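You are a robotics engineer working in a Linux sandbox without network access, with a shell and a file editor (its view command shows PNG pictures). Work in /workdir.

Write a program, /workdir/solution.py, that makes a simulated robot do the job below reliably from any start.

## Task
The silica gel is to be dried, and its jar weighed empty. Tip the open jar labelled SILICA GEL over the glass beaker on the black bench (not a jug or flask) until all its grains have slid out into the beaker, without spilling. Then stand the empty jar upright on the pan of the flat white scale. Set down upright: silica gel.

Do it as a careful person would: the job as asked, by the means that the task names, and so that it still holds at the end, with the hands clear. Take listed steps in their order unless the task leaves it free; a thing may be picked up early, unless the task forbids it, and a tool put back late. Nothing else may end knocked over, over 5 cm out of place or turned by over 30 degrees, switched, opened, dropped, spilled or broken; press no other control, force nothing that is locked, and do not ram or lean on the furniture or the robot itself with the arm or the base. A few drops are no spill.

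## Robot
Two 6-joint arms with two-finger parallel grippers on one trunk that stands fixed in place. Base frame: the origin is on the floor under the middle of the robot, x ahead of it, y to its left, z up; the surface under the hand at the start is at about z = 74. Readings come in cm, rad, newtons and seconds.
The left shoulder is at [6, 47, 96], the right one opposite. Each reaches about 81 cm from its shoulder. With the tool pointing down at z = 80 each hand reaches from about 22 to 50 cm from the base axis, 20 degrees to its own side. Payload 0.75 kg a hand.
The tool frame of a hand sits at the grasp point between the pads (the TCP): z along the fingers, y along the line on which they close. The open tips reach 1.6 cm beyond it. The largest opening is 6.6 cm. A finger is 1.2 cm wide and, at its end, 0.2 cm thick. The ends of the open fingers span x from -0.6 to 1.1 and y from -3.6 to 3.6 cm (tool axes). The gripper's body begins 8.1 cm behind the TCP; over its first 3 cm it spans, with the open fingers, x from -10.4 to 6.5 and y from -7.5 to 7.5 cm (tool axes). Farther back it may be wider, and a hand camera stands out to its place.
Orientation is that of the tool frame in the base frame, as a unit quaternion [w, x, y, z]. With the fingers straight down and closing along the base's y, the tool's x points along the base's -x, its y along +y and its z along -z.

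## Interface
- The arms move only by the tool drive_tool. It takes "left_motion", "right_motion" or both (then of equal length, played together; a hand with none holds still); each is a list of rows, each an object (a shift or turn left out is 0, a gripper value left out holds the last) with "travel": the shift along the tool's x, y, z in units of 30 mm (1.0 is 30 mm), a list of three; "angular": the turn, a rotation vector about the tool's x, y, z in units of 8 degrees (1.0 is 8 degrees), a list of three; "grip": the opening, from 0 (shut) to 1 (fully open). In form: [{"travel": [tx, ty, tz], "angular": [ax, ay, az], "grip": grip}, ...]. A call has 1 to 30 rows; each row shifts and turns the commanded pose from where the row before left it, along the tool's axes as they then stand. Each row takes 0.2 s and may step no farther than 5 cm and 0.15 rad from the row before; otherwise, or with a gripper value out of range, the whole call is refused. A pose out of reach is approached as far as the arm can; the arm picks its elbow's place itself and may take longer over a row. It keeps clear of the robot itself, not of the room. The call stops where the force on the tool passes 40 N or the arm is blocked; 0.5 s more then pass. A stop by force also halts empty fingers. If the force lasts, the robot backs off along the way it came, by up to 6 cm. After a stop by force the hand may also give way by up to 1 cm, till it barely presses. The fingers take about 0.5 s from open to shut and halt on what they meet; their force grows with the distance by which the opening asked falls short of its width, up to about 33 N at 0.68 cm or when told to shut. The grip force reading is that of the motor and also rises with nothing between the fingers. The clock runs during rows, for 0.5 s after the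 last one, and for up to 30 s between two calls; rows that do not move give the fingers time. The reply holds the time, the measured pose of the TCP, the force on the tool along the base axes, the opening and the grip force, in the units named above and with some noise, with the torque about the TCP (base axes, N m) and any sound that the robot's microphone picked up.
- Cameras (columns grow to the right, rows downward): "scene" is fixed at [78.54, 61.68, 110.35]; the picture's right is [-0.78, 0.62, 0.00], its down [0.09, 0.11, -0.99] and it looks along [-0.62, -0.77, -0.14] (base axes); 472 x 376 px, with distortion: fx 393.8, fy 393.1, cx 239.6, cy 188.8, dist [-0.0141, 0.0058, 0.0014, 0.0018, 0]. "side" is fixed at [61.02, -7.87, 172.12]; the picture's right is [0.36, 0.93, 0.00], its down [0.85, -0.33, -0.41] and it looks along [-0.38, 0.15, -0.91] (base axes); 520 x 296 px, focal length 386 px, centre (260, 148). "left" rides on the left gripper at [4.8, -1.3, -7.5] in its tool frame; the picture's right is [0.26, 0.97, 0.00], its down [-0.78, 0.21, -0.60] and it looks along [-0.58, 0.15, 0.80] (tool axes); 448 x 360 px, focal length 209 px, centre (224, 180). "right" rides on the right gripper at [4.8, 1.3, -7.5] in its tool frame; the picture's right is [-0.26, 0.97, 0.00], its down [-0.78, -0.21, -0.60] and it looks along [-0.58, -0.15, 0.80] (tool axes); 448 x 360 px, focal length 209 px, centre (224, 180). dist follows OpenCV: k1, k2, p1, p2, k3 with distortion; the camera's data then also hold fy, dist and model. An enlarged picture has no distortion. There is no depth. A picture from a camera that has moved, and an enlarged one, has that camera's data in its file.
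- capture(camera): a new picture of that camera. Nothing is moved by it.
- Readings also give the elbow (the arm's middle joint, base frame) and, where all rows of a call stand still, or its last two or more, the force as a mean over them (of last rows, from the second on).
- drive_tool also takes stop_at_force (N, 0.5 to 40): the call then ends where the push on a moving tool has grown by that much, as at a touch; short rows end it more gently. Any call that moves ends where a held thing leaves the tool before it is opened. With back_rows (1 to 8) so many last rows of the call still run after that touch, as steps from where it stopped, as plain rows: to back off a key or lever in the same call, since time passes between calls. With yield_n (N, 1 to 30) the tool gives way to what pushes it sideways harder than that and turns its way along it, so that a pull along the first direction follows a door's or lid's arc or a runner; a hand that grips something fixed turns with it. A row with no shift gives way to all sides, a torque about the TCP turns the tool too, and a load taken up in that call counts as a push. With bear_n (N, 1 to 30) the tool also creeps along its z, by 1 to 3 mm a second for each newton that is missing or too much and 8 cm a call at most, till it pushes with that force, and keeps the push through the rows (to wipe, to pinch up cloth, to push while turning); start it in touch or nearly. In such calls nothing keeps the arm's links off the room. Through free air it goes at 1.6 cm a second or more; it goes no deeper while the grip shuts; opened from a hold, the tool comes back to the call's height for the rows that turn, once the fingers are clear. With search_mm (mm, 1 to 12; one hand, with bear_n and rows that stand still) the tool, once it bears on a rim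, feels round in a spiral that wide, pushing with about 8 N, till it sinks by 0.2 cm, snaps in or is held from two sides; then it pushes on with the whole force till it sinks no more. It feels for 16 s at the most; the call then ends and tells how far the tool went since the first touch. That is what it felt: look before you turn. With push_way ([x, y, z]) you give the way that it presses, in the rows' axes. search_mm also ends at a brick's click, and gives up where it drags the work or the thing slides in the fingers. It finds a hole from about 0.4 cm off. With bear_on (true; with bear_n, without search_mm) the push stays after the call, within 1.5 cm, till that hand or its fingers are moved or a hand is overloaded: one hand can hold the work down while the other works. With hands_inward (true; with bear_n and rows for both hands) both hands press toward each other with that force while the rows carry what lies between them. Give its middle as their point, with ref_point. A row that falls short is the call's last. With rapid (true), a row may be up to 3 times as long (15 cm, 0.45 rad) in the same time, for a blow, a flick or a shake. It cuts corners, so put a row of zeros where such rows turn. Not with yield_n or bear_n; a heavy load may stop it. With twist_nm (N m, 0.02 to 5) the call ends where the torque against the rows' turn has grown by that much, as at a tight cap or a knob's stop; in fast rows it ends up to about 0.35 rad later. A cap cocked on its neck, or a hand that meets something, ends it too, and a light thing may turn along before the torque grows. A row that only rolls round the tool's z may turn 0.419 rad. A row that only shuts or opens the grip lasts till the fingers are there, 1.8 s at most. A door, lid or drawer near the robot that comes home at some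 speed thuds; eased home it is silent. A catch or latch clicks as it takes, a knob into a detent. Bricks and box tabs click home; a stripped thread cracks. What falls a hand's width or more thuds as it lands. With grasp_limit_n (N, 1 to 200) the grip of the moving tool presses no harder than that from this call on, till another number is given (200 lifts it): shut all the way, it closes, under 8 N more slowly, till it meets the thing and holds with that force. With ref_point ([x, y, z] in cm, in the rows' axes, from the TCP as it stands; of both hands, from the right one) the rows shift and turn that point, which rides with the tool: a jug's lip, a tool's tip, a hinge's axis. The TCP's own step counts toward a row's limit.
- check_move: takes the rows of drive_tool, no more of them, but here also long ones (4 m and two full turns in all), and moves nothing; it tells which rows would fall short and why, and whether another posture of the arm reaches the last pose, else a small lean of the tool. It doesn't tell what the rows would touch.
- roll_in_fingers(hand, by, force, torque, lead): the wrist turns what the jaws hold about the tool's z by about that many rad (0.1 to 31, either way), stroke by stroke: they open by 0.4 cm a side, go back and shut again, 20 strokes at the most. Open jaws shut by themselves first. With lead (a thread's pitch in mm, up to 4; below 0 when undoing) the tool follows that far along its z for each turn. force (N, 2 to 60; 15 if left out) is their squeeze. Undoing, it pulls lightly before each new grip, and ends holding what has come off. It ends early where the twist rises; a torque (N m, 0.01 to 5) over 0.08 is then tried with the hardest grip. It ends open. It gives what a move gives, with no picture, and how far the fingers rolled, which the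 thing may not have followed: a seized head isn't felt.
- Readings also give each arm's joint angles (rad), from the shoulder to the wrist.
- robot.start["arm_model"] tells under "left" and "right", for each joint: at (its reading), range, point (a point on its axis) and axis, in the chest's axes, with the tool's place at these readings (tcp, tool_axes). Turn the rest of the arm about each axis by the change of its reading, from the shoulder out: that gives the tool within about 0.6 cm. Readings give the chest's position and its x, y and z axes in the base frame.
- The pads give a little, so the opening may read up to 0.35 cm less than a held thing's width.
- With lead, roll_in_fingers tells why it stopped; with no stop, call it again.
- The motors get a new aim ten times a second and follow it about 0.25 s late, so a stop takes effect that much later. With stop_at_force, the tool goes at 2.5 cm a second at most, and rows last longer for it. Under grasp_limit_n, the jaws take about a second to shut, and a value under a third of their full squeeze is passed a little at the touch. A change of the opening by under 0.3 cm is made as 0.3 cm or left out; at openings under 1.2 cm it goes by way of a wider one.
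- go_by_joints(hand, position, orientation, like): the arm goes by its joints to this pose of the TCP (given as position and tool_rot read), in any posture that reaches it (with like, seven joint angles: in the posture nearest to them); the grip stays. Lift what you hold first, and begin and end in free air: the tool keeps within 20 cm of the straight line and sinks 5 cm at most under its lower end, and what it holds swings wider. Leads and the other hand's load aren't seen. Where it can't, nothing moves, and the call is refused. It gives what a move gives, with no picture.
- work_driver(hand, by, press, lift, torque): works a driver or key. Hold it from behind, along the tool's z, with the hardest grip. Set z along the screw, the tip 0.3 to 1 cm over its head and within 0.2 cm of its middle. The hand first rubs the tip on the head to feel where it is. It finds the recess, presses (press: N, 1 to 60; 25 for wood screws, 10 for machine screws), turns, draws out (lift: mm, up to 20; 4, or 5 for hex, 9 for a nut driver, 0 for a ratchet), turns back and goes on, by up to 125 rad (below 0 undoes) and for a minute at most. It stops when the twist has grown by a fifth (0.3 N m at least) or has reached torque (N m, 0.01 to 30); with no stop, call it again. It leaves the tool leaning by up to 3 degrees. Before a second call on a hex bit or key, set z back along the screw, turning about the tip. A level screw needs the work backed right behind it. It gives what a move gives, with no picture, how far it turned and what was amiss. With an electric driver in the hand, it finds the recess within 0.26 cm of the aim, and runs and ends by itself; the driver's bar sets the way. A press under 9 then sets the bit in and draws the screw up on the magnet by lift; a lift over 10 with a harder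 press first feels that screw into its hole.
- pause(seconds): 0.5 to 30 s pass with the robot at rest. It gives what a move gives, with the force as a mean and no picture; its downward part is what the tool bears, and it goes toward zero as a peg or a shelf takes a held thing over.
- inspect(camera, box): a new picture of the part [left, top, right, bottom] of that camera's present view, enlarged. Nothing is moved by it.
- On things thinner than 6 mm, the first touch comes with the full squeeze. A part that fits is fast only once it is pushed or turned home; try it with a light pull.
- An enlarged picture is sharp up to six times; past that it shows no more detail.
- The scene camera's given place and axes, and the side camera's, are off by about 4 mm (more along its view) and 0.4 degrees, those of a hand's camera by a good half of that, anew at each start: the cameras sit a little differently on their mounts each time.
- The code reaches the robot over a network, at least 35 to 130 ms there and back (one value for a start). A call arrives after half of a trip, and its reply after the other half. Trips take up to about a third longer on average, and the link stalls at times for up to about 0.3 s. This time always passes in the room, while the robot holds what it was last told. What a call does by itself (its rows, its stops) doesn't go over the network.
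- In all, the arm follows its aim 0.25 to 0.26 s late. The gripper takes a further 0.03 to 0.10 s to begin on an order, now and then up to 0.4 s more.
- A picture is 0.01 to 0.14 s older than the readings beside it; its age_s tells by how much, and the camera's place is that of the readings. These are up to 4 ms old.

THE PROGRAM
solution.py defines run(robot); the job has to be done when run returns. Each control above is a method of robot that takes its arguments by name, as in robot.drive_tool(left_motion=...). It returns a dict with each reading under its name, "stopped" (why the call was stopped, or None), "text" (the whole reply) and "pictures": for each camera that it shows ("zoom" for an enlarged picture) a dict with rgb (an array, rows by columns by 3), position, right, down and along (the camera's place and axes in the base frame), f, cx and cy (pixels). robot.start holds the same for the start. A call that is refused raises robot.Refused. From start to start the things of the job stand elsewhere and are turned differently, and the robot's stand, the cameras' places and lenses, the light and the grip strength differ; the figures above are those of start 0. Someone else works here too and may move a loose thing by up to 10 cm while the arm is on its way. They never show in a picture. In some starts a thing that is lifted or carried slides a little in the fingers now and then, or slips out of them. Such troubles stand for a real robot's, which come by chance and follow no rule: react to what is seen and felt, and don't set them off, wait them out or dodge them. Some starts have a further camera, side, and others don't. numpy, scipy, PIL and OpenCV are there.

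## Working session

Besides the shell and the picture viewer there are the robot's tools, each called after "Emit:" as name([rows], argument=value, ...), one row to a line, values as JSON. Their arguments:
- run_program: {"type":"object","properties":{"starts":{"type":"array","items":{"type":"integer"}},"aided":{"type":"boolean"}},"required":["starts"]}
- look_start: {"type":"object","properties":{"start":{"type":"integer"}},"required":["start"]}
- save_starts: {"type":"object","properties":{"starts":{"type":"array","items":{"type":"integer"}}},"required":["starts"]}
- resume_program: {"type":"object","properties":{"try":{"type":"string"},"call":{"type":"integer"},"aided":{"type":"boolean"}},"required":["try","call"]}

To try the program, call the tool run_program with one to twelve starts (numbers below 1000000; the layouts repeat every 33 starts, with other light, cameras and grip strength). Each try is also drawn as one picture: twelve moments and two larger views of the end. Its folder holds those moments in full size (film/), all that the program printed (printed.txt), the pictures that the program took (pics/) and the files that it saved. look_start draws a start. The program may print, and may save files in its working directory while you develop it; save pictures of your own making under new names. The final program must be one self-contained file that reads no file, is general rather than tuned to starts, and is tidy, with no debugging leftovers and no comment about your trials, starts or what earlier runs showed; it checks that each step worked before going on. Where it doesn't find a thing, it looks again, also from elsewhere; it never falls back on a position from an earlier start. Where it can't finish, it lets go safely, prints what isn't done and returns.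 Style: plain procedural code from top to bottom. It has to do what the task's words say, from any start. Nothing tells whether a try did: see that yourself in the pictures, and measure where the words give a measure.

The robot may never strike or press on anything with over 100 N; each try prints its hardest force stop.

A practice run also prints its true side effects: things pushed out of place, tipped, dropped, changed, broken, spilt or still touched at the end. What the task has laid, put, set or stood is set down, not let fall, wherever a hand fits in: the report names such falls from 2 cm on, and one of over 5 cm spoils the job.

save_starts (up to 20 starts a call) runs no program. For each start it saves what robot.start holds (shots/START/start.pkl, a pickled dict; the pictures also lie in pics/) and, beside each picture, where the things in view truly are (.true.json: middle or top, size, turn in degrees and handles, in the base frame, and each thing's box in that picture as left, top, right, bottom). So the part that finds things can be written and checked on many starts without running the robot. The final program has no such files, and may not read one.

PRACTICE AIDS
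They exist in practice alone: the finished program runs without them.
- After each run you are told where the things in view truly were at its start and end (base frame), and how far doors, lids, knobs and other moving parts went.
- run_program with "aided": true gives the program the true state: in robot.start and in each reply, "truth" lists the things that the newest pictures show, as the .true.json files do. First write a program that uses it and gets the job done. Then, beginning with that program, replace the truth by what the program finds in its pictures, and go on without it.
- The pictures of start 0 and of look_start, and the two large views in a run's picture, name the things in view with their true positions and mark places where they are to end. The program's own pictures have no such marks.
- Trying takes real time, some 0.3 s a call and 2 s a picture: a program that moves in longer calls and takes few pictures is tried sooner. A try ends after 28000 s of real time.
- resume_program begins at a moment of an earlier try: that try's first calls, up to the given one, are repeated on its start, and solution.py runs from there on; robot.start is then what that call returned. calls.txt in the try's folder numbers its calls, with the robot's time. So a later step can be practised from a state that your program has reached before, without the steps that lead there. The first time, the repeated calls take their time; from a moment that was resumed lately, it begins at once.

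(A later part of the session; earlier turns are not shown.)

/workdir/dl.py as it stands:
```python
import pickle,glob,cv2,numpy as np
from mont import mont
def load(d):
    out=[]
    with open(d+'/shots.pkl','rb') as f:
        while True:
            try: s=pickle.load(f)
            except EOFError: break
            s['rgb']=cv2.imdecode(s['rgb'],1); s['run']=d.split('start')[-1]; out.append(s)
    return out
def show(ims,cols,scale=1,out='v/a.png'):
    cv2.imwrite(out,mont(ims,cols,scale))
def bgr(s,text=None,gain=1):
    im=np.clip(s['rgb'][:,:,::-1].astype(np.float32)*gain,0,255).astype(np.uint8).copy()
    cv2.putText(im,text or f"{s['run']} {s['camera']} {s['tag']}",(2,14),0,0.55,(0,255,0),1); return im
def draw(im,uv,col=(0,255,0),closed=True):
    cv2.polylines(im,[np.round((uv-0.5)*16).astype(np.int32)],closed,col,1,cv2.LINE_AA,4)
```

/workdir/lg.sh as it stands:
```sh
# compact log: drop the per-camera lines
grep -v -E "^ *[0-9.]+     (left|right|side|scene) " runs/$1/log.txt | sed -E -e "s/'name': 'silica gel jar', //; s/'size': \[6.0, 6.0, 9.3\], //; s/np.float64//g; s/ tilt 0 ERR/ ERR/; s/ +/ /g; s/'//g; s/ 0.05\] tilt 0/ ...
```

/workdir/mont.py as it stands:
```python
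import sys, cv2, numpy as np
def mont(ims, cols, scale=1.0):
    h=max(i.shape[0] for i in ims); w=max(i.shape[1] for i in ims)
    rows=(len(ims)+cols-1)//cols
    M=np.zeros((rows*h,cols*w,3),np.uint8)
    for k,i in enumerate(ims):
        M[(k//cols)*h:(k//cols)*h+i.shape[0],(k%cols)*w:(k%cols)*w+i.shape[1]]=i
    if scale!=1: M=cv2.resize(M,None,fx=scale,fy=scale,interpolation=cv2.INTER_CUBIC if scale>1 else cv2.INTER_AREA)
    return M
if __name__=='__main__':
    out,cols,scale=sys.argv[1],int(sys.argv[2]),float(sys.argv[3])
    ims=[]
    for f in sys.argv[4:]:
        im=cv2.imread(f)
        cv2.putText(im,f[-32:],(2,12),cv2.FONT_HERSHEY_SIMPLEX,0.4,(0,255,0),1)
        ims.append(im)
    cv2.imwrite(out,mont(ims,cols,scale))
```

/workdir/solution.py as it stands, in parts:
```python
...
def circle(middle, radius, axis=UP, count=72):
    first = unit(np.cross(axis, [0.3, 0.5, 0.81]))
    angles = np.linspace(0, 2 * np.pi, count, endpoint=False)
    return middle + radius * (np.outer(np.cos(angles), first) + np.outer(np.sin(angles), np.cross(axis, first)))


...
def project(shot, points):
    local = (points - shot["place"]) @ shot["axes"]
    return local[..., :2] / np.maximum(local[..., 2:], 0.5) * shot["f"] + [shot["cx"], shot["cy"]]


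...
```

View /workdir/v/a.png

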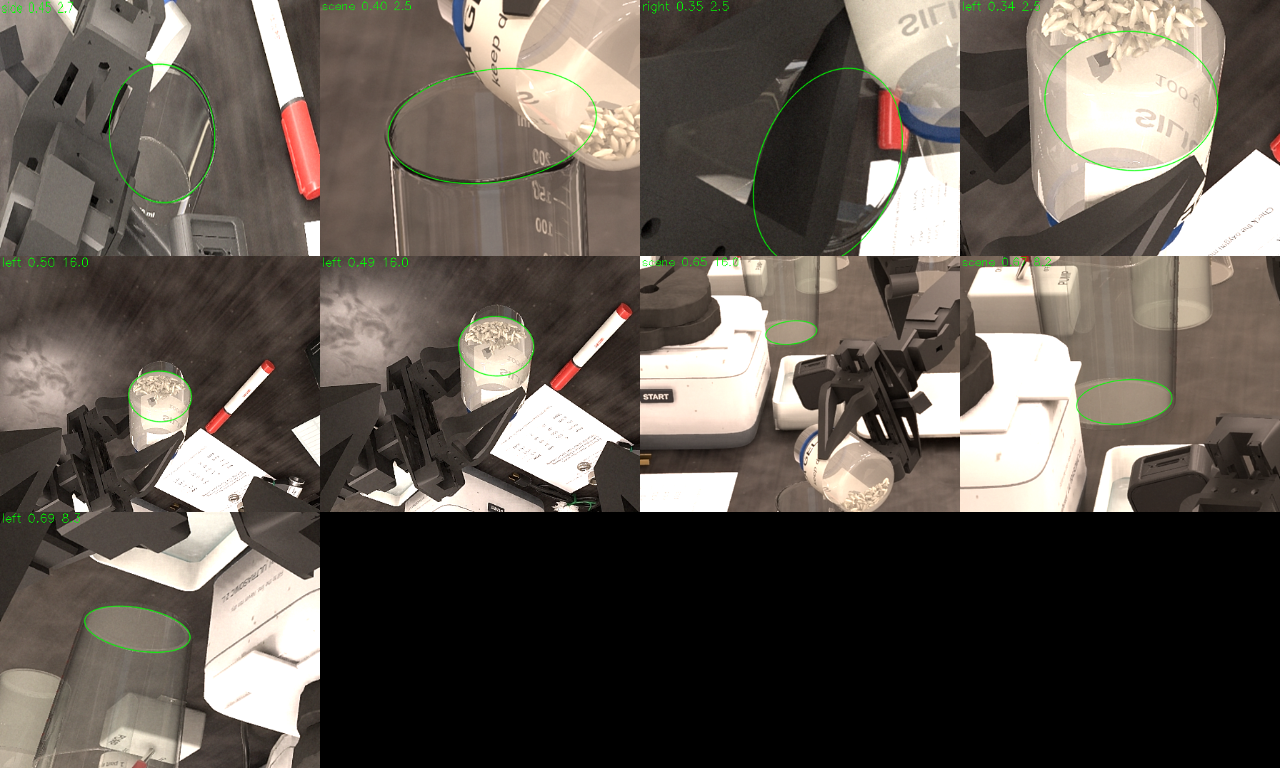

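```bash
cd /workdir; for r in 16 27; do echo == $r; sh lg.sh 014_start$r 200| grep -v "= beaker\|scale\|way in\|tip\|= held -" | head -22; done; echo == 10;  sh lg.sh 014_start10 220 | grep -v "= beaker\|scale\|= held -\|= jar" | head -50
```

```text
== 16
 4.4 = jar 4 [50.11 2.59 78.65] ERR [0.01 0.09]
 11.9 = jar 4 [50.11 2.57 78.65] ERR [0.01 0.07]
 16.1 = jar 4 [50.11 2.55 78.65] ERR [0.01 0.05]
 16.1 grip right [ 26. -45.] 3.78 True offsets [ 0.38 -0.04 0.47 -0.8 -1.17 -2.12]
 23.3 = jar 4 [50.05 2.55 78.65] ERR [-0.05 0.05]
 26.2 = jar 1 [50.04 2.55 78.65] ERR [-0.06 0.05]
 32.7 gap 5.75 {centre: [50.2, 2.6, 78.7], yaw: -149.0, tilt: 0, foot_top_z: [74.0, 83.3]}
 36.9 t 36.9 stopped in row 14 (right hand): the held thing left the tool; the commanded pose is now the measured one [stopped in row 14 (right hand): the held thing left the tool; the commanded pose 
 41.4 = jar 4 [50.15 3.25 78.65] ERR [-0.05 0.05]
 46.2 = jar 4 [50.13 3.23 78.65] ERR [-0.07 0.03]
 46.2 grip right [ 26. -45.] 3.56 True offsets [ 0.36 -0.09 0.44 -0.91 -0.9 -1.89]
 53.1 = jar 4 [50.13 3.24 78.65] ERR [-0.07 0.04]
 56.4 = jar 1 [50.13 3.25 78.65] ERR [-0.07 0.05]
 64.1 gap 5.75 {centre: [50.3, 3.3, 78.7], yaw: -152.0, tilt: 0, foot_top_z: [74.0, 83.3]}
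 67.1 = held 4 [50.01 3.01 88.51] tilt 2 ERR [-0.09 0.01 0.11] tilt 2 in hand [-3.13 -0.01 -1.54] [26. -0.19]
 67.1 refused it found no way there; nothing moved
 82.2 = held 2 [48.21 18.2 89.6 ] tilt 91 ERR [ 0.01 -0.1 0.2 ] tilt 91 in hand [-2.89 -0.04 -1.54] [25.33 -0.62]
 87.5 = held 2 [49.31 17.55 89.68] tilt 111 ERR [ 0.01 -0.05 0.18] tilt 111 in hand [-2.92 -0.03 -1.54] [26.41 -0.98]
 91.9 = held 2 [50.35 16.32 89.51] tilt 130 ERR [-0.05 -0.08 0.11] tilt 129 in hand [-2.9 -0.05 -1.53] [25.04 -0.65]
 97.3 = held 0 [51.31 14.2 89.22] tilt 153 ERR [ 0.01 -0.1 0.22] tilt 152 in hand [-2.9 -0.05 -1.53] [25.04 -0.65]
109.2 t 109.2 stopped in row 2 (right hand): the force on the tool passed its limit at 40 N (the readings are from after the stop); the commanded pose is now the measured one [stops so far: 1, the har
109.2 = held 4 [46.97 16.83 90.64] tilt 27 ERR [-0.03 0.13 0.24] tilt 27 in hand [-3.16 -0.06 -1.64] [27.18 -0.11]
== 27
 4.2 = jar 4 [44.44 -2.36 78.65] ERR [0.24 0.24]
 10.6 = jar 4 [44.4 -2.06 78.65] ERR [0.2 0.54]
 14.8 = jar 4 [44.47 -2.02 78.65] ERR [0.27 0.58]
 14.8 grip right [ 26. -45.] 3.78 True offsets [ 0.9 0.24 -0.29 -1.55 -1.18 -2.59]
 20.6 = jar 4 [44.47 -2.01 78.65] ERR [0.27 0.59]
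 23.8 = jar 1 [44.51 -1.97 78.65] ERR [0.31 0.63]
 30.7 gap 5.7 {centre: [44.2, -2.6, 78.7], yaw: 51.0, tilt: 0, foot_top_z: [74.0, 83.3]}
 33.6 t 33.6 stopped in row 10 (right hand): the held thing left the tool; the commanded pose is now the measured one [stopped in row 10 (right hand): the held thing left the tool; the commanded pose 
 38.1 = jar 4 [46.69 -0.08 78.65] ERR [0.19 0.62]
 42.0 = jar 4 [46.65 -0.09 78.65] ERR [0.15 0.61]
 42.0 grip right [32. 15.] 3.26 True offsets [ 1. 0.23 -0.2 -1.66 -1.3 -2.68]
 48.2 = jar 4 [46.62 -0.08 78.65] ERR [0.12 0.62]
 51.2 = jar 1 [46.63 -0.07 78.65] ERR [0.13 0.63]
 56.9 gap 5.74 {centre: [46.3, -0.6, 78.7], yaw: 9.0, tilt: 0, foot_top_z: [74.0, 83.3]}
 60.2 = held 4 [46.46 0.35 89.26] tilt 1 ERR [0.26 0.75 0.16] tilt 2 in hand [-3.16 -0. -1.78] [34.8 0.03]
 60.2 refused it found no way there; nothing moved
 74.2 = held 2 [41.7 14.37 89.94] tilt 92 ERR [ 0.1 0.27 -0.16] tilt 91 in hand [-2.65 -0.01 -2.24] [31.7 -0.09]
 79.1 = held 2 [42.67 14.36 89.88] tilt 94 ERR [-0.03 0.46 -0.12] tilt 93 in hand [-2.55 0.05 -2.22] [31.56 -0.19]
 83.7 = held 2 [43.61 13.74 90.34] tilt 111 ERR [ 0.11 0.54 -0.16] tilt 110 in hand [-2.47 0.02 -2.16] [33.77 -0.18]
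 88.0 = held 1 [44.63 12.41 89.98] tilt 127 ERR [ 0.13 0.61 -0.32] tilt 128 in hand [-2.54 0.05 -2.18] [34.62 0.01]
 93.2 = held 0 [45.52 10.52 90.61] tilt 151 ERR [ 0.02 0.72 -0.29] tilt 152 in hand [-2.54 0.05 -2.18] [34.62 0.01]
106.5 = held 3 [47.66 6.62 90.88] tilt 3 ERR [0.16 0.82 0.08] tilt 5 in hand [-2.68 0.04 -2.18] [33.76 0.05]
== 10
 16.8 grip right [ 26. -45.] 3.78 True offsets [ 0.94 -0.2 0.25 -1.54 -0.45 0.43]
 23.6 way in (6.0, 10.0) [ 0. -0.19 -0.29] [ 1.02 0.64 1.64 1.67 -0.9 -1.02] [-0.2, -3.4, 4.5]
 26.4 way in (4.5, 6.5) [-0.06 -0.03 0. ] [ 0.99 0.74 1.57 1.63 -0.88 -0.94] [-8.0, -11.8, 6.4]
 29.1 way in (3.3, 1.5) [ 0. 0.02 -0.15] [ 0.97 0.88 1.5 1.57 -0.86 -0.85] [-8.5, -11.0, 6.7]
 31.4 way in (0.0, 0.0) [ 0.2 -0.03 -0.04] [ 0.92 0.98 1.35 1.6 -0.86 -0.93] [-8.8, -13.2, 7.1]
 32.9 gap 5.77 {centre: [53.6, -9.1, 78.7], yaw: 88.0, tilt: 0, foot_top_z: [74.0, 83.3]}
 36.1 = held 0 [52.93 -9.32 89.77] tilt 1 ERR [ 0.03 -0.12 3.87] tilt 9 in hand [-2.87 0. -1.64] [25.96 0. ]
 36.1 goal (array([ 52., -10., 74.]), {pitch: (0.4531686990051143), swerve: (-0.7853981633974483), foot: array([4.05, 0. , 1.73]), merit: 1.565})
 41.5 = held 0 [ 52.16 -10.33 82.73] tilt 1 ERR [ 0.16 -0.03 3.93] tilt 6 in hand [-2.87 0. -1.64] [25.96 0. ]
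 43.7 = held 0 [ 52.8 -10.13 82.48] tilt 2 ERR [ 0.4 -0.03 3.78] tilt 0 in hand [-2.87 0. -1.64] [25.96 0. ]
 46.8 t 46.8 stopped in row 8 (right hand): the force on the tool passed its limit at 40 N (the readings are from after the stop); the commanded pose is now the measured one [stops so far: 1, the hardest at 40 N, stopped
 46.8 down 0.4 [1.11 0.07 3.51] [2.4, 3.9, -0.6] {centre: [52.7, -9.8, 78.7], yaw: 84.0, tilt: 0, foot_top_z: [74.0, 83.3]}
 46.8 = held 0 [53.09 -9.93 82.55] tilt 3 ERR [ 0.39 -0.13 3.85] tilt 0 in hand [-2.87 0. -1.64] [25.96 0. ]
 46.8 goal (array([ 52., -10., 74.]), {pitch: (0.4531686990051143), swerve: (-0.7853981633974483), foot: array([4.05, 0. , 1.73]), merit: 1.565})
 49.1 t 49.1 [stops so far: 1, the hardest at 40 N]
 52.3 t 52.3 [stops so far: 1, the hardest at 40 N]
 53.7 t 53.7 [stops so far: 1, the hardest at 40 N]
 53.7 = held 0 [ 51.9 -10.05 82.56] tilt 1 ERR [ 0.6 -0.15 3.76] tilt 4 in hand [-2.87 0. -1.64] [25.96 0. ]
 56.4 t 56.4 [stops so far: 1, the hardest at 40 N]
 56.4 LOOSEN held
 56.4 = held 0 [52.51 -9.49 82.68] tilt 2 ERR [0.61 0.01 3.88] tilt 4 in hand [-2.87 0. -1.64] [25.96 0. ]
 59.2 t 59.2 stopped in row 5 (right hand): the force on the tool passed its limit at 40 N (the readings are from after the stop); the commanded pose is now the measured one [stops so far: 2, the hardest at 40 N, stopped
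 59.2 down 0.4 [0.62 0.57 3.65] [1.4, 1.6, -1.2] {centre: [52.1, -9.4, 78.8], yaw: 85.0, tilt: 3, foot_top_z: [73.9, 83.6]}
 59.2 LOOSEN held
 59.2 = held 0 [52.61 -9.43 82.69] tilt 3 ERR [ 0.51 -0.03 3.89] tilt 3 in hand [-2.87 0. -1.64] [25.96 0. ]
 59.2 goal (array([ 52., -10., 74.]), {pitch: (0.4531686990051143), swerve: (-0.7853981633974483), foot: array([4.05, 0. , 1.73]), merit: 1.565})
 61.8 t 61.8 [stops so far: 2, the hardest at 40 N]
 65.1 t 65.1 [stops so far: 2, the hardest at 40 N]
 66.7 t 66.7 [stops so far: 2, the hardest at 40 N]
 66.7 = held 1 [ 52.37 -10. 79.66] tilt 3 ERR [ 1.17 -0.2 0.76] tilt 9 in hand [-0.28 0. -0.2 ] [28.45 0.19]
 68.8 t 68.8 [stops so far: 2, the hardest at 40 N]
 69.6 t 69.6 [stops so far: 2, the hardest at 40 N]
 69.6 = held 1 [50.78 -9.92 79.57] tilt 4 ERR [ 0.28 -0.12 0.37] tilt 11 in hand [ 0.37 0.01 -0.61] [25.11 0.15]
 74.4 t 74.4 [stops so far: 2, the hardest at 40 N]
 74.4 down 0.4 [0.01 0.32 0.33] [-8.6, -11.7, 26.9] {centre: [51.3, -9.7, 79.0], yaw: 85.0, tilt: 17, foot_top_z: [73.6, 84.4]}
 75.4 t 75.4 [stops so far: 2, the hardest at 40 N]
 75.4 down -0.2 [0.3 0.29 0.9 ] [-8.1, -11.9, 29.5] {centre: [51.5, -9.7, 79.1], yaw: 85.0, tilt: 19, foot_top_z: [73.6, 84.5]}
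 76.5 t 76.5 [stops so far: 2, the hardest at 40 N]
 77.5 t 77.5 [stops so far: 2, the hardest at 40 N]
 77.5 open [-0.57 -0.45 -3.3 ] {centre: [50.0, -9.8, 78.7], yaw: 85.0, tilt: 1, foot_top_z: [74.0, 83.4]}
 82.3 t 82.3 [stops so far: 2, the hardest at 40 N]
 82.3 left {centre: [49.9, -9.8, 78.6], yaw: 85.0, tilt: 0, foot_top_z: [74.0, 83.3]}
 85.7 t 85.7 [stops so far: 2, the hardest at 40 N]
 90.0 t 90.0 [stops so far: 2, the hardest at 40 N]
 90.0 grip right [ 26. -45.] 3.78 True offsets [ 0.89 -0.23 0.91 -1.41 -1.61 -0.4 ]
 94.5 t 94.5 [stops so far: 2, the hardest at 40 N]
 95.8 t 95.8 [stops so far: 2, the hardest at 40 N]
 95.8 way in (6.0, 10.0) [ 0.09 -0.09 -0.06] [ 1.07 0.57 1.76 1.63 -0.89 -0.91] [-0.7, 1.9, 5.1]
 98.4 t 98.4 [stops so far: 2, the hardest at 40 N]
 99.2 t 99.2 [stops so far: 2, the hardest at 40 N]
```

```bash
cd /workdir; grep -E "^ *(36.1|41.5|43.7|66.7) " runs/014_start10/log.txt | cut -c1-150; grep "36.9" runs/014_start16/log.txt | cut -c1-500;  grep "109.2" runs/014_start16/log.txt | cut -c1-500; sh lg.sh 014_start16 | sed -n '/^ 97.3/,$p' | head; echo == 31; sh lg.sh 014_start31 180| grep -v "scale\|way in\|= held -\|= jar\|down\|open\|left {" | head -60
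```

```text
 36.1     side held nothing None 4.07 2.74
 36.1     scene held nothing -0.92 3.84 2.54
 36.1     right held nothing None 3.74 2.42
 36.1     left held nothing None 3.87 2.55
 36.1   = held 0 [52.93 -9.32 89.77] tilt 1 ERR [ 0.03 -0.12  3.87] tilt 9 in hand [-2.87  0.   -1.64] [25.96  0.  ]
 36.1 goal (array([ 52., -10.,  74.]), {'pitch': np.float64(0.4531686990051143), 'swerve': np.float64(-0.7853981633974483), 'foot': array([4.05, 0.  ,
 41.5     side held nothing -2.12 4.08 2.76
 41.5     scene held nothing -1.06 3.86 2.55
 41.5     right held nothing None 3.74 2.42
 41.5     left held nothing -1.46 3.87 2.57
 41.5   = held 0 [ 52.16 -10.33  82.73] tilt 1 ERR [ 0.16 -0.03  3.93] tilt 6 in hand [-2.87  0.   -1.64] [25.96  0.  ]
 43.7     side held nothing -0.64 4.08 2.77
 43.7     scene held nothing -0.95 3.86 2.56
 43.7     right held nothing None 3.74 2.42
 43.7     left held nothing None 3.88 2.57
 43.7   = held 0 [ 52.8  -10.13  82.48] tilt 2 ERR [ 0.4  -0.03  3.78] tilt 0 in hand [-2.87  0.   -1.64] [25.96  0.  ]
 66.7   t 66.7  ['stops so far: 2, the hardest at 40 N']
 66.7     side held nothing -1.74 4.15 2.84
 66.7     scene held nothing -1.15 3.94 2.63
 66.7     left held nothing None 3.95 2.64
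 66.7     right held fit 0.94 surprise 22.15 [ 52.24 -10.03  82.65]
 66.7   = held 1 [ 52.37 -10.    79.66] tilt 3 ERR [ 1.17 -0.2   0.76] tilt 9 in hand [-0.28  0.   -0.2 ] [28.45  0.19]
 36.9   t 36.9 stopped in row 14 (right hand): the held thing left the tool; the commanded pose is now the measured one ['stopped in row 14 (right hand): the held thing left the tool; the commanded pose is now the measured one']
109.2   t 109.2 stopped in row 2 (right hand): the force on the tool passed its limit at 40 N (the readings are from after the stop); the commanded pose is now the measured one ['stops so far: 1, the hardest at 40 N', 'stopped in row 2 (right hand): the force on the tool passed its limit at 40 N (the readings are from after the stop); the commanded pose is now the measured one']
109.2 tip 0.0 False [-6.96  5.82 -2.8 ] [1.   1.04 0.76 0.01 0.24 0.57] room 2.14
109.2   = held - [46.9  16.78 90.52] tilt 28 ERR [-0.1   0.08  0.12] tilt 27 in hand [-2.9  -0.05 -1.53] [25.04 -0.65]
109.2     right held fit 0.95 surprise 0.85 [48.22 15.84 93.48]
109.2     left held fit 0.92 surprise 1.32 [48.16 15.72 93.15]
109.2     side held fit 0.88 surprise 1.26 [48.06 15.93 92.99]
109.2     scene held fit 0.86 surprise 0.57 [47.99 15.84 93.38]
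109.2   = held 4 [46.97 16.83 90.64] tilt 27 ERR [-0.03  0.13  0.24] tilt 27 in hand [-3.16 -0.06 -1.64] [27.18 -0.11]
 97.3 tip 1.0 True [-0.04 -0.11 -1.45] [ 0.93 1.15 0.9 0.01 -0.48 2.94] room 2.14
 97.3 = held - [51.31 14.2 89.22] tilt 153 ERR [ 0.01 -0.1 0.22] tilt 152 in hand [-2.9 -0.05 -1.53] [25.04 -0.65]
 97.3 = held 0 [51.31 14.2 89.22] tilt 153 ERR [ 0.01 -0.1 0.22] tilt 152 in hand [-2.9 -0.05 -1.53] [25.04 -0.65]
 99.7 tip 1.0 True [-0.26 -0.02 -1.64] [ 0.93 1.15 0.9 0.01 -0.48 2.95] room 2.14
 99.7 = held - [51.1 14.29 89.03] tilt 153 ERR [-0. -0.11 0.13] tilt 152 in hand [-2.9 -0.05 -1.53] [25.04 -0.65]
109.2 t 109.2 stopped in row 2 (right hand): the force on the tool passed its limit at 40 N (the readings are from after the stop); the commanded pose
109.2 tip 0.0 False [-6.96 5.82 -2.8 ] [1. 1.04 0.76 0.01 0.24 0.57] room 2.14
109.2 = held - [46.9 16.78 90.52] tilt 28 ERR [-0.1 0.08 0.12] tilt 27 in hand [-2.9 -0.05 -1.53] [25.04 -0.65]
109.2 = held 4 [46.97 16.83 90.64] tilt 27 ERR [-0.03 0.13 0.24] tilt 27 in hand [-3.16 -0.06 -1.64] [27.18 -0.11]
112.4 t 112.4 [stops so far: 1, the hardest at 40 N]
== 31
 4.3 = beaker 4 [46.92 8.48 78.75] ERR [ 0.12 -0.32]
 11.8 = beaker 4 [46.82 8.43 78.75] ERR [ 0.02 -0.37]
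 16.2 = beaker 4 [46.78 8.5 78.75] ERR [-0.02 -0.3]
 16.2 grip right [32. 0.] 3.3 True offsets [-0.38 0.17 -0.15 0.64 -0.2 -2.76]
 22.2 = beaker 3 [46.75 8.54 78.75] ERR [-0.05 -0.26]
 25.0 = beaker 3 [46.76 8.54 78.75] ERR [-0.04 -0.26]
 34.0 gap 5.74 {centre: [44.3, -0.2, 78.7], yaw: 96.0, tilt: 0, foot_top_z: [74.0, 83.4]}
 37.0 t 37.0 stopped in row 10 (right hand): the held thing left the tool; the commanded pose is now the measured one [stopped in row 10 (right hand): the held thing left the tool;
 40.7 = beaker 4 [46.74 8.49 78.75] ERR [-0.06 -0.41]
 45.5 = beaker 4 [46.7 8.51 78.75] ERR [-0.1 -0.39]
 45.5 grip right [26. 15.] 2.94 True offsets [-0.38 -0.06 0.28 0.74 -0.59 -3.14]
 50.8 = beaker 3 [46.67 8.55 78.75] ERR [-0.13 -0.35]
 54.2 = beaker 3 [46.68 8.56 78.75] ERR [-0.12 -0.34]
 61.9 gap 5.83 {centre: [45.8, 1.7, 78.7], yaw: 95.0, tilt: 0, foot_top_z: [74.0, 83.3]}
 64.9 = held 4 [46.01 1.53 86.74] tilt 4 ERR [0.41 0.13 0.34] tilt 3 in hand [-1.3 0.01 -0.34] [30.91 0.4 ]
 64.9 goal (array([44., -2., 74.]), {pitch: (0.5394076757920211), swerve: (0.0), foot: array([ 5.31, -0.05, 3.61]), merit: 1.7})
 72.3 = held 4 [43.45 -2.08 82.19] tilt 1 ERR [ 0.35 -0.18 0.09] tilt 2 in hand [-1.03 -0.01 -0.5 ] [30.58 0.15]
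 75.5 = held 4 [44.06 -1.78 80.76] tilt 1 ERR [ 0.46 -0.28 0.06] tilt 2 in hand [-1.07 0.01 -0.47] [31.11 0.01]
 90.6 = beaker 4 [46.87 8.67 78.75] ERR [ 0.07 -0.23]
 95.1 = beaker 4 [46.85 8.67 78.75] ERR [ 0.05 -0.23]
 95.1 grip right [ 26. -35.] 3.81 True offsets [-0.48 -0.09 0.52 0.83 -1.08 -3.4 ]
102.2 = beaker 3 [46.82 8.7 78.75] ERR [ 0.02 -0.2]
105.2 = beaker 3 [46.79 8.71 78.75] ERR [-0.01 -0.19]
112.1 gap 5.77 {centre: [43.8, -1.2, 78.7], yaw: 79.0, tilt: 0, foot_top_z: [74.0, 83.3]}
115.8 LOOSEN held
115.8 = held 1 [45.44 -1.13 87.95] tilt 11 ERR [2.24 0.27 0.85] tilt 12 in hand [-1.95 0.04 0.09] [38.34 -0.62]
115.8 = beaker 3 [46.78 8.68 78.75] ERR [-0.02 -0.22]
115.8 = held 1 [44.95 -1.23 87.88] tilt 13 ERR [1.75 0.17 0.78] tilt 12 in hand [-1.61 0.03 -0.39] [40.13 -1.1 ]
115.8 goal (array([44., -2., 74.]), {pitch: (0.7003563020351004), swerve: (0.0), foot: array([4.28, 0.18, 4.57]), merit: 1.7})
115.8 refused it found no way there; nothing moved
125.8 = held 2 [43.21 -3.11 82.37] tilt 2 ERR [0.41 0.09 0.17] tilt 4 in hand [-0.6 0.04 -1.17] [39.44 -1.64]
129.5 = held 2 [44.53 -1.88 80.96] tilt 2 ERR [0.53 0.32 0.36] tilt 3 in hand [-0.87 0.12 -1.05] [39.2 -1.82]
145.7 = beaker 4 [46.81 8.69 78.75] ERR [ 0.01 -0.21]
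150.2 = beaker 4 [46.8 8.7 78.75] ERR [ 0. -0.2]
150.2 grip right [ 26. -45.] 3.78 True offsets [-0.33 -0.1 0.34 0.62 -0.66 -3.07]
162.7 = beaker 4 [46.81 8.69 78.75] ERR [ 0.01 -0.21]
167.5 = beaker 4 [46.81 8.69 78.75] ERR [ 0.01 -0.21]
167.5 grip right [ 26. -45.] 3.78 True offsets [-0.3 -0.07 0.32 0.63 -0.72 -3.16]
175.0 = beaker 3 [46.77 8.7 78.75] ERR [-0.03 -0.2]
178.7 = beaker 3 [46.76 8.71 78.75] ERR [-0.04 -0.19]
185.4 gap 5.7 {centre: [44.0, -2.1, 78.6], yaw: 114.0, tilt: 0, foot_top_z: [74.0, 83.3]}
188.6 = held 1 [45.86 -2.03 88.69] tilt 14 ERR [ 2.16 -0.03 1.19] tilt 10 in hand [-2.84 0. -0.28] [41.02 0.27]
188.6 = beaker 3 [46.74 8.69 78.75] ERR [-0.06 -0.21]
188.6 = held 3 [44.38 -2.22 88.03] tilt 16 ERR [ 0.68 -0.22 0.53] tilt 10 in hand [-1.95 -0.05 -1.25] [42.64 0.33]
188.6 goal (array([44., -2., 74.]), {pitch: (0.7442497777676043), swerve: (0.0), foot: array([ 3.71, -0.09, 3.96]), merit: 1.7})
188.6 refused it found no way there; nothing moved
198.4 = held 2 [43.78 -2.42 81.91] tilt 1 ERR [0.38 0.38 0.21] tilt 1 in hand [-0.82 -0.09 -0.88] [41.17 0.28]
201.0 = held 2 [44.01 -2.1 80.73] ERR [0.31 0.3 0.33] tilt 0 in hand [-0.74 -0.22 -0.87] [41.06 0.22]
215.4 = beaker 4 [46.71 8.72 78.75] ERR [-0.09 -0.18]
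220.2 = beaker 4 [46.72 8.72 78.75] ERR [-0.08 -0.18]
220.2 grip right [ 26. -45.] 3.78 True offsets [-0.26 -0.27 0.7 0.55 -0.98 -2.97]
226.6 = beaker 3 [46.73 8.72 78.75] ERR [-0.07 -0.18]
230.4 = beaker 3 [46.72 8.73 78.75] ERR [-0.08 -0.17]
237.5 gap 5.77 {centre: [44.0, -1.9, 78.7], yaw: 156.0, tilt: 0, foot_top_z: [74.0, 83.3]}
240.5 = held 3 [43.78 -2.29 87.14] tilt 8 ERR [ 0.58 -0.29 0.44] tilt 3 in hand [-1.41 0.01 -0.85] [34.49 0.74]
240.5 = beaker 3 [46.7 8.73 78.75] ERR [-0.1 -0.17]
240.5 refused it found no way there; nothing moved
256.3 tip 0.63 True [ 0.33 -0.3 0.02] [ 0.98 0.85 1.24 -0.01 -0.21 1.9 ] room 1.2
256.3 LOOSEN held
256.3 = held 1 [44.89 15.42 90.06] tilt 93 ERR [ 1.29 0.22 -1.04] tilt 98 in hand [-0.35 0.11 0.34] [31.54 0.09]
```

```bash
cd /workdir; cat > t.py <<'E'
from dl import *
import importlib.util,sys
sp=importlib.util.spec_from_file_location('sol','solution.py'); M=importlib.util.module_from_spec(sp); sp.loader.exec_module(M)
S=load('runs/014_start10')
ims=[]
for s in S:
    if (abs(s['t']-36.1)<0.1 or abs(s['t']-66.7)<.1) and s['tag']=='held':
        im=bgr(s,f"{s['camera']} {s['found'][2] if s['found'] else 0:.2f} {s['across']:.1f}",1.3)
        if s['found']: draw(im,M.project(s,M.circle(s['found'][0],2.39,s['found'][1])))
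        ims.append(cv2.resize(im,(320,256)))
show(ims[:4]+ims[-4:],4)
E
python3 t.py
```

```text
(no output)
```

View /workdir/v/a.png

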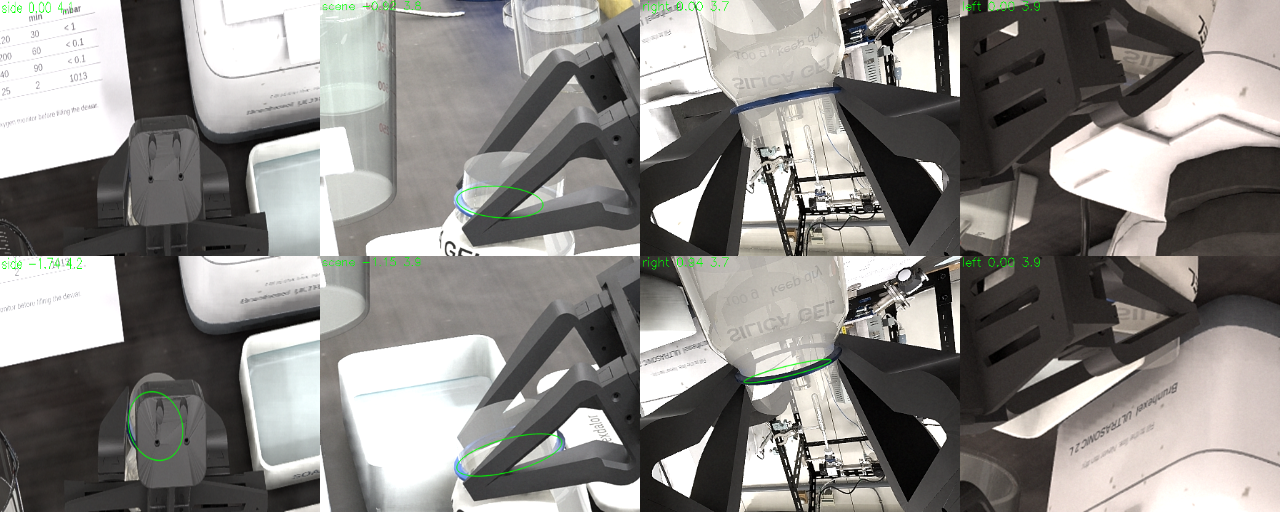

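```bash
cd /workdir; sh lg.sh 014_start31 180| grep -v "scale\|way in\|= held -\|= jar\|down\|open\|left {\|= beaker" | tail -n +41 | head -40; for r in 1 2 8 11 14 28; do echo == $r; sh lg.sh 014_start$r | grep "= held [0-9]" | awk '{printf "%s n%s ", $1,$4; i=index($0,"in hand"); printf "%s;", substr($0,i+8)}' ; echo; done
```

```text
278.6 = held 2 [35.89 10.1 80.57] tilt 2 ERR [0.29 0.3 0.17] tilt 3 in hand [ 0.31 -0.29 -0.34] [30.26 -0.29]
297.2 grip right [26. 0.] 3.92 True offsets [-0.16 -0.16 0.69 0.46 -1.1 -3.27]
313.4 gap 5.8 {centre: [35.7, 9.9, 78.6], yaw: -147.0, tilt: 0, foot_top_z: [74.0, 83.3]}
316.4 = held 4 [35.82 9.67 89.09] tilt 2 ERR [ 0.12 -0.13 0.09] tilt 1 in hand [-3.2 0.02 -1.57] [26.2 0.59]
329.3 tip 0.6 True [-0.01 0.03 -0.04] [ 1.02 0.87 1.23 -0.01 -0.24 1.81] room 1.41
329.3 = held 2 [43.61 13.54 89.83] tilt 92 ERR [ 0.21 -0.56 -0.27] tilt 92 in hand [-2.99 0.04 -1.87] [23.19 0.74]
334.1 tip 0.72 True [-0.04 -0.03 -0.17] [ 1.01 0.9 1.23 -0.01 -0.36 2.17] room 1.07
334.1 = held 2 [44.69 13.19 89.92] tilt 112 ERR [ 0.09 -0.51 -0.28] tilt 111 in hand [-2.74 0.12 -1.86] [22.95 0.7 ]
338.7 tip 0.84 True [-0.05 -0.09 -0.22] [ 0.98 0.91 1.26 -0.02 -0.47 2.51] room 1.33
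338.7 = held 1 [45.81 12. 90.1 ] tilt 130 ERR [ 0.01 -0.5 -0.1 ] tilt 128 in hand [-2.63 0.16 -1.88] [23.68 0.38]
343.8 tip 1.0 True [-0.03 0.1 0.34] [ 0.96 0.92 1.31 -0.01 -0.67 2.97] room 1.87
343.8 = held 0 [46.98 10.24 91. ] tilt 154 ERR [ 0.08 -0.66 -0.2 ] tilt 151 in hand [-2.63 0.16 -1.88] [23.68 0.38]
346.4 tip 1.0 True [ 0.03 0.13 -0.04] [ 0.96 0.93 1.31 -0.01 -0.67 2.98] room 1.95
357.9 tip 0.0 True [-0.1 -0.02 -2.06] [ 0.9 0.76 1.28 -0.15 -0.01 0.22] room 1.98
357.9 = held 4 [49.74 7.06 91.89] ERR [ 0.14 -0.14 0.09] tilt 1 in hand [-2.97 0.17 -1.81] [25.52 0.51]
361.1 = held 4 [42.83 11.6 92. ] tilt 1 ERR [ 0.13 -0.1 0.1 ] tilt 2 in hand [-2.85 0.15 -2.08] [25.7 0. ]
361.1 goal (array([ 32.3, -17. , 75.8]), {pitch: (0.44850443016623365), swerve: (0.2617993877991494), foot: array([4.09, 0.15, 1.26]), merit: 1.655})
368.5 = held 3 [ 32.13 -17.18 84.26] tilt 1 ERR [ 0.03 -0.08 -0.04] tilt 1 in hand [-2.57 0.16 -2.26] [26.22 -0.2 ]
371.4 = held 3 [ 32.23 -17.03 82.51] tilt 1 ERR [ 0.13 -0.13 0.01] tilt 1 in hand [-2.66 0.11 -2.3 ] [26.83 -0.44]
387.6 offsets [-1.62 2.16 -2.37 1.86 2.83 1.11 -0.36 0.44 -0.19 0.66 -0.43 -3.31]
== 1
33.2 n4 [-3.22 -0.03 -1.51] [26.04 -0.11];45.7 n3 [-2.71 0.05 -1.58] [24.69 -0.36];50.8 n2 [-2.88 0.04 -1.58] [24.23 0.25];55.0 n2 [-3.2 0.06 -1.24] [19.39 -0.06];60.4 n0 [-3.2 0.06 -1.24] [19.39 -0.06];74.7 n4 [-3.63 0.08 -1.11] [18.6 0.09];77.7 n4 [-3.88 0.09 -1.11] [19.4 -0.21];84.6 n3 [-3.48 0.1 -1.11] [17.87 -0.57];86.5 n3 [-3.22 0.13 -1.13] [17.54 0.12];
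== 2
38.8 n3 [-3.2 0.02 -1.53] [26.93 0.16];53.8 n2 [-3.05 0.05 -1.55] [26.6 0.17];58.9 n2 [-3.16 0.02 -1.52] [26.83 -0.25];64.1 n2 [-3.08 0.04 -1.53] [26.14 0.24];70.0 n0 [-3.08 0.04 -1.53] [26.14 0.24];84.9 n3 [-3.32 0.05 -1.54] [27.4 0.49];88.4 n3 [-3.34 0.05 -1.5 ] [27.91 0.63];96.8 n3 [-3.25 0.05 -1.47] [27.32 1.13];99.1 n3 [-3.25 0.06 -1.44] [27.51 1.27];
== 8
35.2 n4 [-3.07 -0.02 -1.53] [26.06 0.18];49.8 n1 [-2.92 -0.02 -1.55] [24.59 0.44];54.3 n1 [-2.93 -0.02 -1.53] [25.33 0.41];58.5 n1 [-3. -0.02 -1.52] [25.99 0.44];63.5 n0 [-3. -0.02 -1.52] [25.99 0.44];77.1 n4 [-3.18 -0.02 -1.54] [26.72 0.46];80.1 n4 [-3.12 0. -1.55] [26.74 0.64];86.9 n3 [-3.09 0.04 -1.5 ] [26.63 1. ];89.7 n3 [-3.18 0.04 -1.52] [27.21 1.13];
== 11
35.3 n4 [-3.3 0.06 -1.54] [26.77 -0.4 ];49.0 n1 [-3.19 0.06 -1.41] [25.59 -0.38];53.3 n1 [-3.25 0.05 -1.39] [26.04 -0.43];57.7 n1 [-3.16 0.03 -1.42] [25.05 -0.3 ];62.3 n0 [-3.16 0.03 -1.42] [25.05 -0.3 ];76.2 n4 [-3.28 0.11 -1.42] [26.85 -0.18];79.0 n4 [-3.29 0.11 -1.38] [27.06 -0.28];85.3 n4 [-3.36 0.11 -1.35] [26.62 -0.48];88.1 n4 [-3.47 0.08 -1.37] [26.9 -0.67];
== 14
38.2 n3 [-3.28 -0.02 -1.7 ] [26.99 0.12];51.9 n2 [-2.94 0. -1.77] [23.91 0.32];57.1 n2 [-3.12 0.02 -1.84] [19.89 0.94];61.9 n1 [-3.2 0.02 -1.78] [21.52 0.53];67.4 n0 [-3.2 0.02 -1.78] [21.52 0.53];82.1 n4 [-3.33 0. -1.9 ] [21.84 0.94];85.1 n4 [-3.59 -0.02 -1.9 ] [22.11 1.08];93.1 n3 [-3.26 0. -2.2 ] [19.37 0.7 ];96.6 n3 [-3.33 0.03 -2.2 ] [18.86 0.57];96.6 n3 [-3.27 0.01 -2.18] [18.51 0.48];105.2 n4 [-3.03 -0.01 -2.2 ] [18.47 0.61];108.9 n4 [-2.81 0. -2.17] [17.69 0.67];
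== 28
38.1 n4 [-3.02 -0.01 -1.8 ] [33.21 -0.57];51.2 n3 [-2.84 -0.03 -1.79] [32.43 -0.41];56.9 n2 [-2.89 -0.08 -1.77] [33.02 -1.17];62.0 n1 [-2.89 -0.03 -1.74] [33.7 -1.07];67.5 n0 [-2.89 -0.03 -1.74] [33.7 -1.07];82.6 n3 [-3.1 -0.01 -1.79] [33.94 -0.56];86.1 n4 [-3.19 0.04 -1.76] [34.58 -0.13];94.8 n3 [-3.01 0.03 -1.75] [33.5 -0.06];97.8 n3 [-2.94 0.04 -1.73] [33.63 -0.16];
```

```bash
cd /workdir; grep -v inspect runs/014_start31/calls.txt | head -24 | cut -c1-200; ls runs/014_start31 | tr '\n' ' '; ls runs/014_start31/film; python3 - <<'E'
from dl import *
import importlib.util,sys
sp=importlib.util.spec_from_file_location('sol','solution.py'); M=importlib.util.module_from_spec(sp); sp.loader.exec_module(M)
S=load('runs/014_start31')
ims=[]
for t in (64.9,115.8,188.6,240.5,256.3,316.4):
  for cam in ('scene','right'):
    for s in S:
      if abs(s['t']-t)<0.1 and s['tag']=='held' and s['camera']==cam:
        im=bgr(s,f"{t} {s['camera']} {s['found'][2] if s['found'] else 0:.2f} {s['across']:.1f}",1.3)
        if s['found']: draw(im,M.project(s,M.circle(s['found'][0],2.39,s['found'][1])))
        ims.append(cv2.resize(im,(320,256))); break
show(ims,4)
E
```

```text
1 2.2 s go_by_joints
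2 4.3 s go_by_joints
19 11.8 s go_by_joints
28 16.2 s go_by_joints
37 19.7 s go_by_joints
38 21.3 s drive_tool
39 22.2 s drive_tool
47 25.0 s drive_tool
52 27.8 s drive_tool
53 29.0 s drive_tool
54 30.8 s drive_tool
55 32.4 s drive_tool
56 34.0 s drive_tool
57 37.0 s drive_tool
58 38.2 s drive_tool
59 40.7 s go_by_joints
73 45.5 s go_by_joints
82 49.4 s go_by_joints
83 50.8 s drive_tool
91 53.4 s drive_tool
92 54.2 s drive_tool
97 57.2 s drive_tool
98 58.0 s drive_tool
99 59.6 s drive_tool
calls.txt film film.png log.txt pics printed.txt room145.npy room162.npy room215.npy room292.npy room361.npy room387.npy room4.npy room40.npy room90.npy shots.pkl solution.py 00_0s.png
01_22s.png
02_41s.png
03_65s.png
04_88s.png
05_116s.png
06_137s.png
07_172s.png
08_218s.png
09_268s.png
10_316s.png
11_390s.png
```

View /workdir/v/a.png

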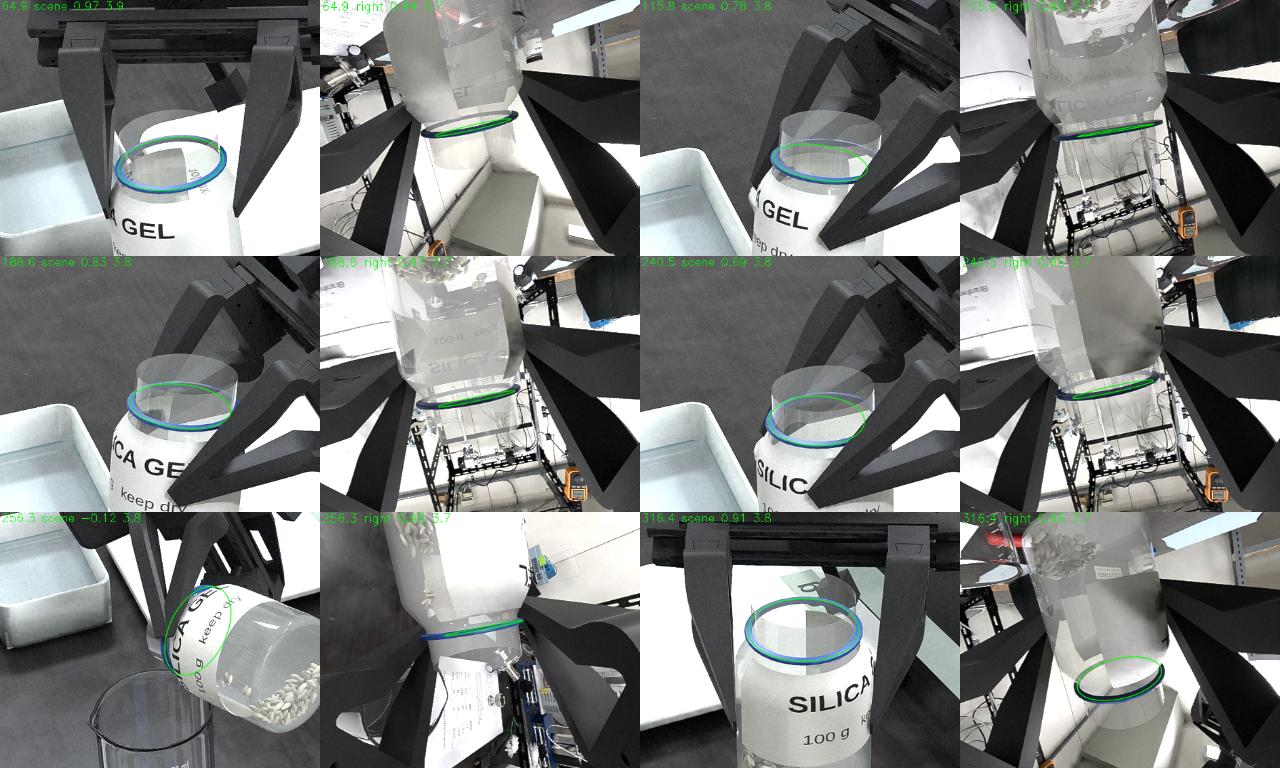

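```bash
cd /workdir; grep -E " (61.9|112.1|185.4|237.5) s" runs/014_start31/calls.txt; grep -E " 32.9 s" runs/014_start10/calls.txt; cat > solution.py <<'E'
import numpy as np
from scipy.spatial.transform import Rotation as R
np.set_printoptions(precision=2, suppress=True, linewidth=200)
def run(robot):
    r=robot.start
    h='right'
    def show(r):
        t=[t for t in r.get('truth') or [] if t['name']=='silica gel jar']
        print(r['time_s'],np.array(r[h+'_position']),r[h+'_finger_gap'],r[h+'_grasp_force'],r[h+'_force'],t and (t[0]['centre'],t[0]['tilt'],round(t[0]['centre'][2]-r[h+'_position'][2],2)),r['stopped'])
    show(r)
    r=robot.capture(camera='scene'); show(r)
    for k in range(9):
        A=R.from_quat(np.roll(r[h+'_tool_rot'],-1)).as_matrix()
        r=robot.drive_tool(right_motion=[{'travel':(A.T@[0,0,0.25]).tolist()}]*2); show(r)
E
```

```text
101 61.9 s drive_tool
169 112.1 s drive_tool
270 185.4 s drive_tool
343 237.5 s drive_tool
57 32.9 s drive_tool
```

Emit:
resume_program(try="014_start31", call=101, aided=true)

```text
start 31: the program crashed; ended at 62 s after 1 calls; force stops 0; side effects: gel jar is still touched; picture: runs/015_start31/film.png
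truly, at the start (base frame, cm): silica gel jar middle [44.2, -0.2, 78.6], turned 96.0 degrees; lab beaker middle [46.8, 8.8, 78.7], turned 175.0 degrees; bench scale pan top [32.3, -17.0, 75.8], turned -90.0 degrees; bench scale middle [30.5, -17.0, 74.9], turned -90.0 degrees; bench scale tare button middle [21.9, -22.5, 75.9], slid to -0.0 (shut 0.0, open 0.2); soapy water tray middle [47.8, -20.0, 76.1], turned -90.0 degrees; slit foam collar middle [66.5, -18.7, 90.7]; lab thermometer middle [21.0, 30.0, 74.5], turned -90.0 degrees; foam pad middle [66.2, -18.4, 88.2]; ultrasonic cleaner lid middle [66.2, -19.6, 86.7], turned to -0.0 degrees (shut 0.0, open 100.0); ultrasonic cleaner start key middle [65.4, -9.3, 81.5], slid to -0.0 (shut 0.0, open 0.2)
truly, at the end (base frame, cm): silica gel jar middle [45.8, 1.7, 78.7], turned 95.0 degrees; lab beaker middle [46.8, 8.9, 78.7], turned 175.0 degrees; bench scale pan top [32.3, -17.0, 75.8], turned -90.0 degrees; soapy water tray middle [47.8, -20.0, 76.1], turned -90.0 degrees; ultrasonic cleaner start key middle [65.4, -9.3, 81.5], slid to -0.0 (shut 0.0, open 0.2); marker pen middle [55.5, 22.5, 74.9], turned -82.0 degrees; method sheet middle [68.4, 5.4, 74.0], its own corners [[55.7, 14.7, 74.0], [55.5, -3.5, 74.0], [81.2, -3.9, 74.0], [81.4, 14.3, 74.0]], 100% lying open; bench scale middle [30.5, -17.0, 74.9], turned -90.0 degrees; spare lead plug middle [68.4, -5.8, 74.8], turned -90.0 degrees; ultrasonic cleaner middle [67.1, -19.4, 80.2], turned -92.0 degrees; foam pad middle [66.2, -18.4, 88.2]; steel ferrule middle [75.5, 4.7, 74.4], turned -90.0 degrees; ultrasonic cleaner lid middle [66.2, -19.6, 86.7], turned to -0.0 degrees (shut 0.0, open 100.0); slit foam collar middle [66.5, -18.7, 90.7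]; spare valve knob middle [75.3, 13.2, 75.5], turned to -0.0 degrees (shut 0.0, open 180.0); bench scale tare button middle [21.9, -22.5, 75.9], slid to -0.0 (shut 0.0, open 0.2)
truly, parts that move: bench scale tare button slides from 0 (shut) to 2 (open) mm: -0 at the start, -0 to -0 on the way, -0 at the end; ultrasonic cleaner lid turns from 0 (shut) to 100 (open) degrees: -0 at the start, -0 to -0 on the way, -0 at the end; ultrasonic cleaner start key slides from 0 (shut) to 2 (open) mm: -0 at the start, -0 to -0 on the way, -0 at the end; front organiser lid turns from 0 (shut) to 100 (open) degrees: -0 at the start, -0 to -0 on the way, -0 at the end; second organiser lid turns from 0 (shut) to 100 (open) degrees: -0 at the start, -0 to -0 on the way, -0 at the end; spare valve knob turns from 0 (shut) to 180 (open) degrees: -0 at the start, -0 to -0 on the way, -0 at the end
61.9 [45.65  1.65 78.25] 5.83 32.5 [-5.9, -5.8, 7.6] ([45.8, 1.7, 78.7], 0, 0.45) None
Traceback (most recent call last):
  File "solution.py", line 11, in run
    r=robot.capture(camera='scene'); show(r)
                                     ~~~~^^^
  File "solution.py", line 9, in show
    print(r['time_s'],np.array(r[h+'_position']),r[h+'_finger_gap'],r[h+'_grasp_force'],r[h+'_force'],t and (t[0]['centre'],t[0]['tilt'],round(t[0]['centre'][2]-r[h+'_position'][2],2)),r['stopped'])
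          ~^^^^^^^^^^
KeyError: 'time_s'
```

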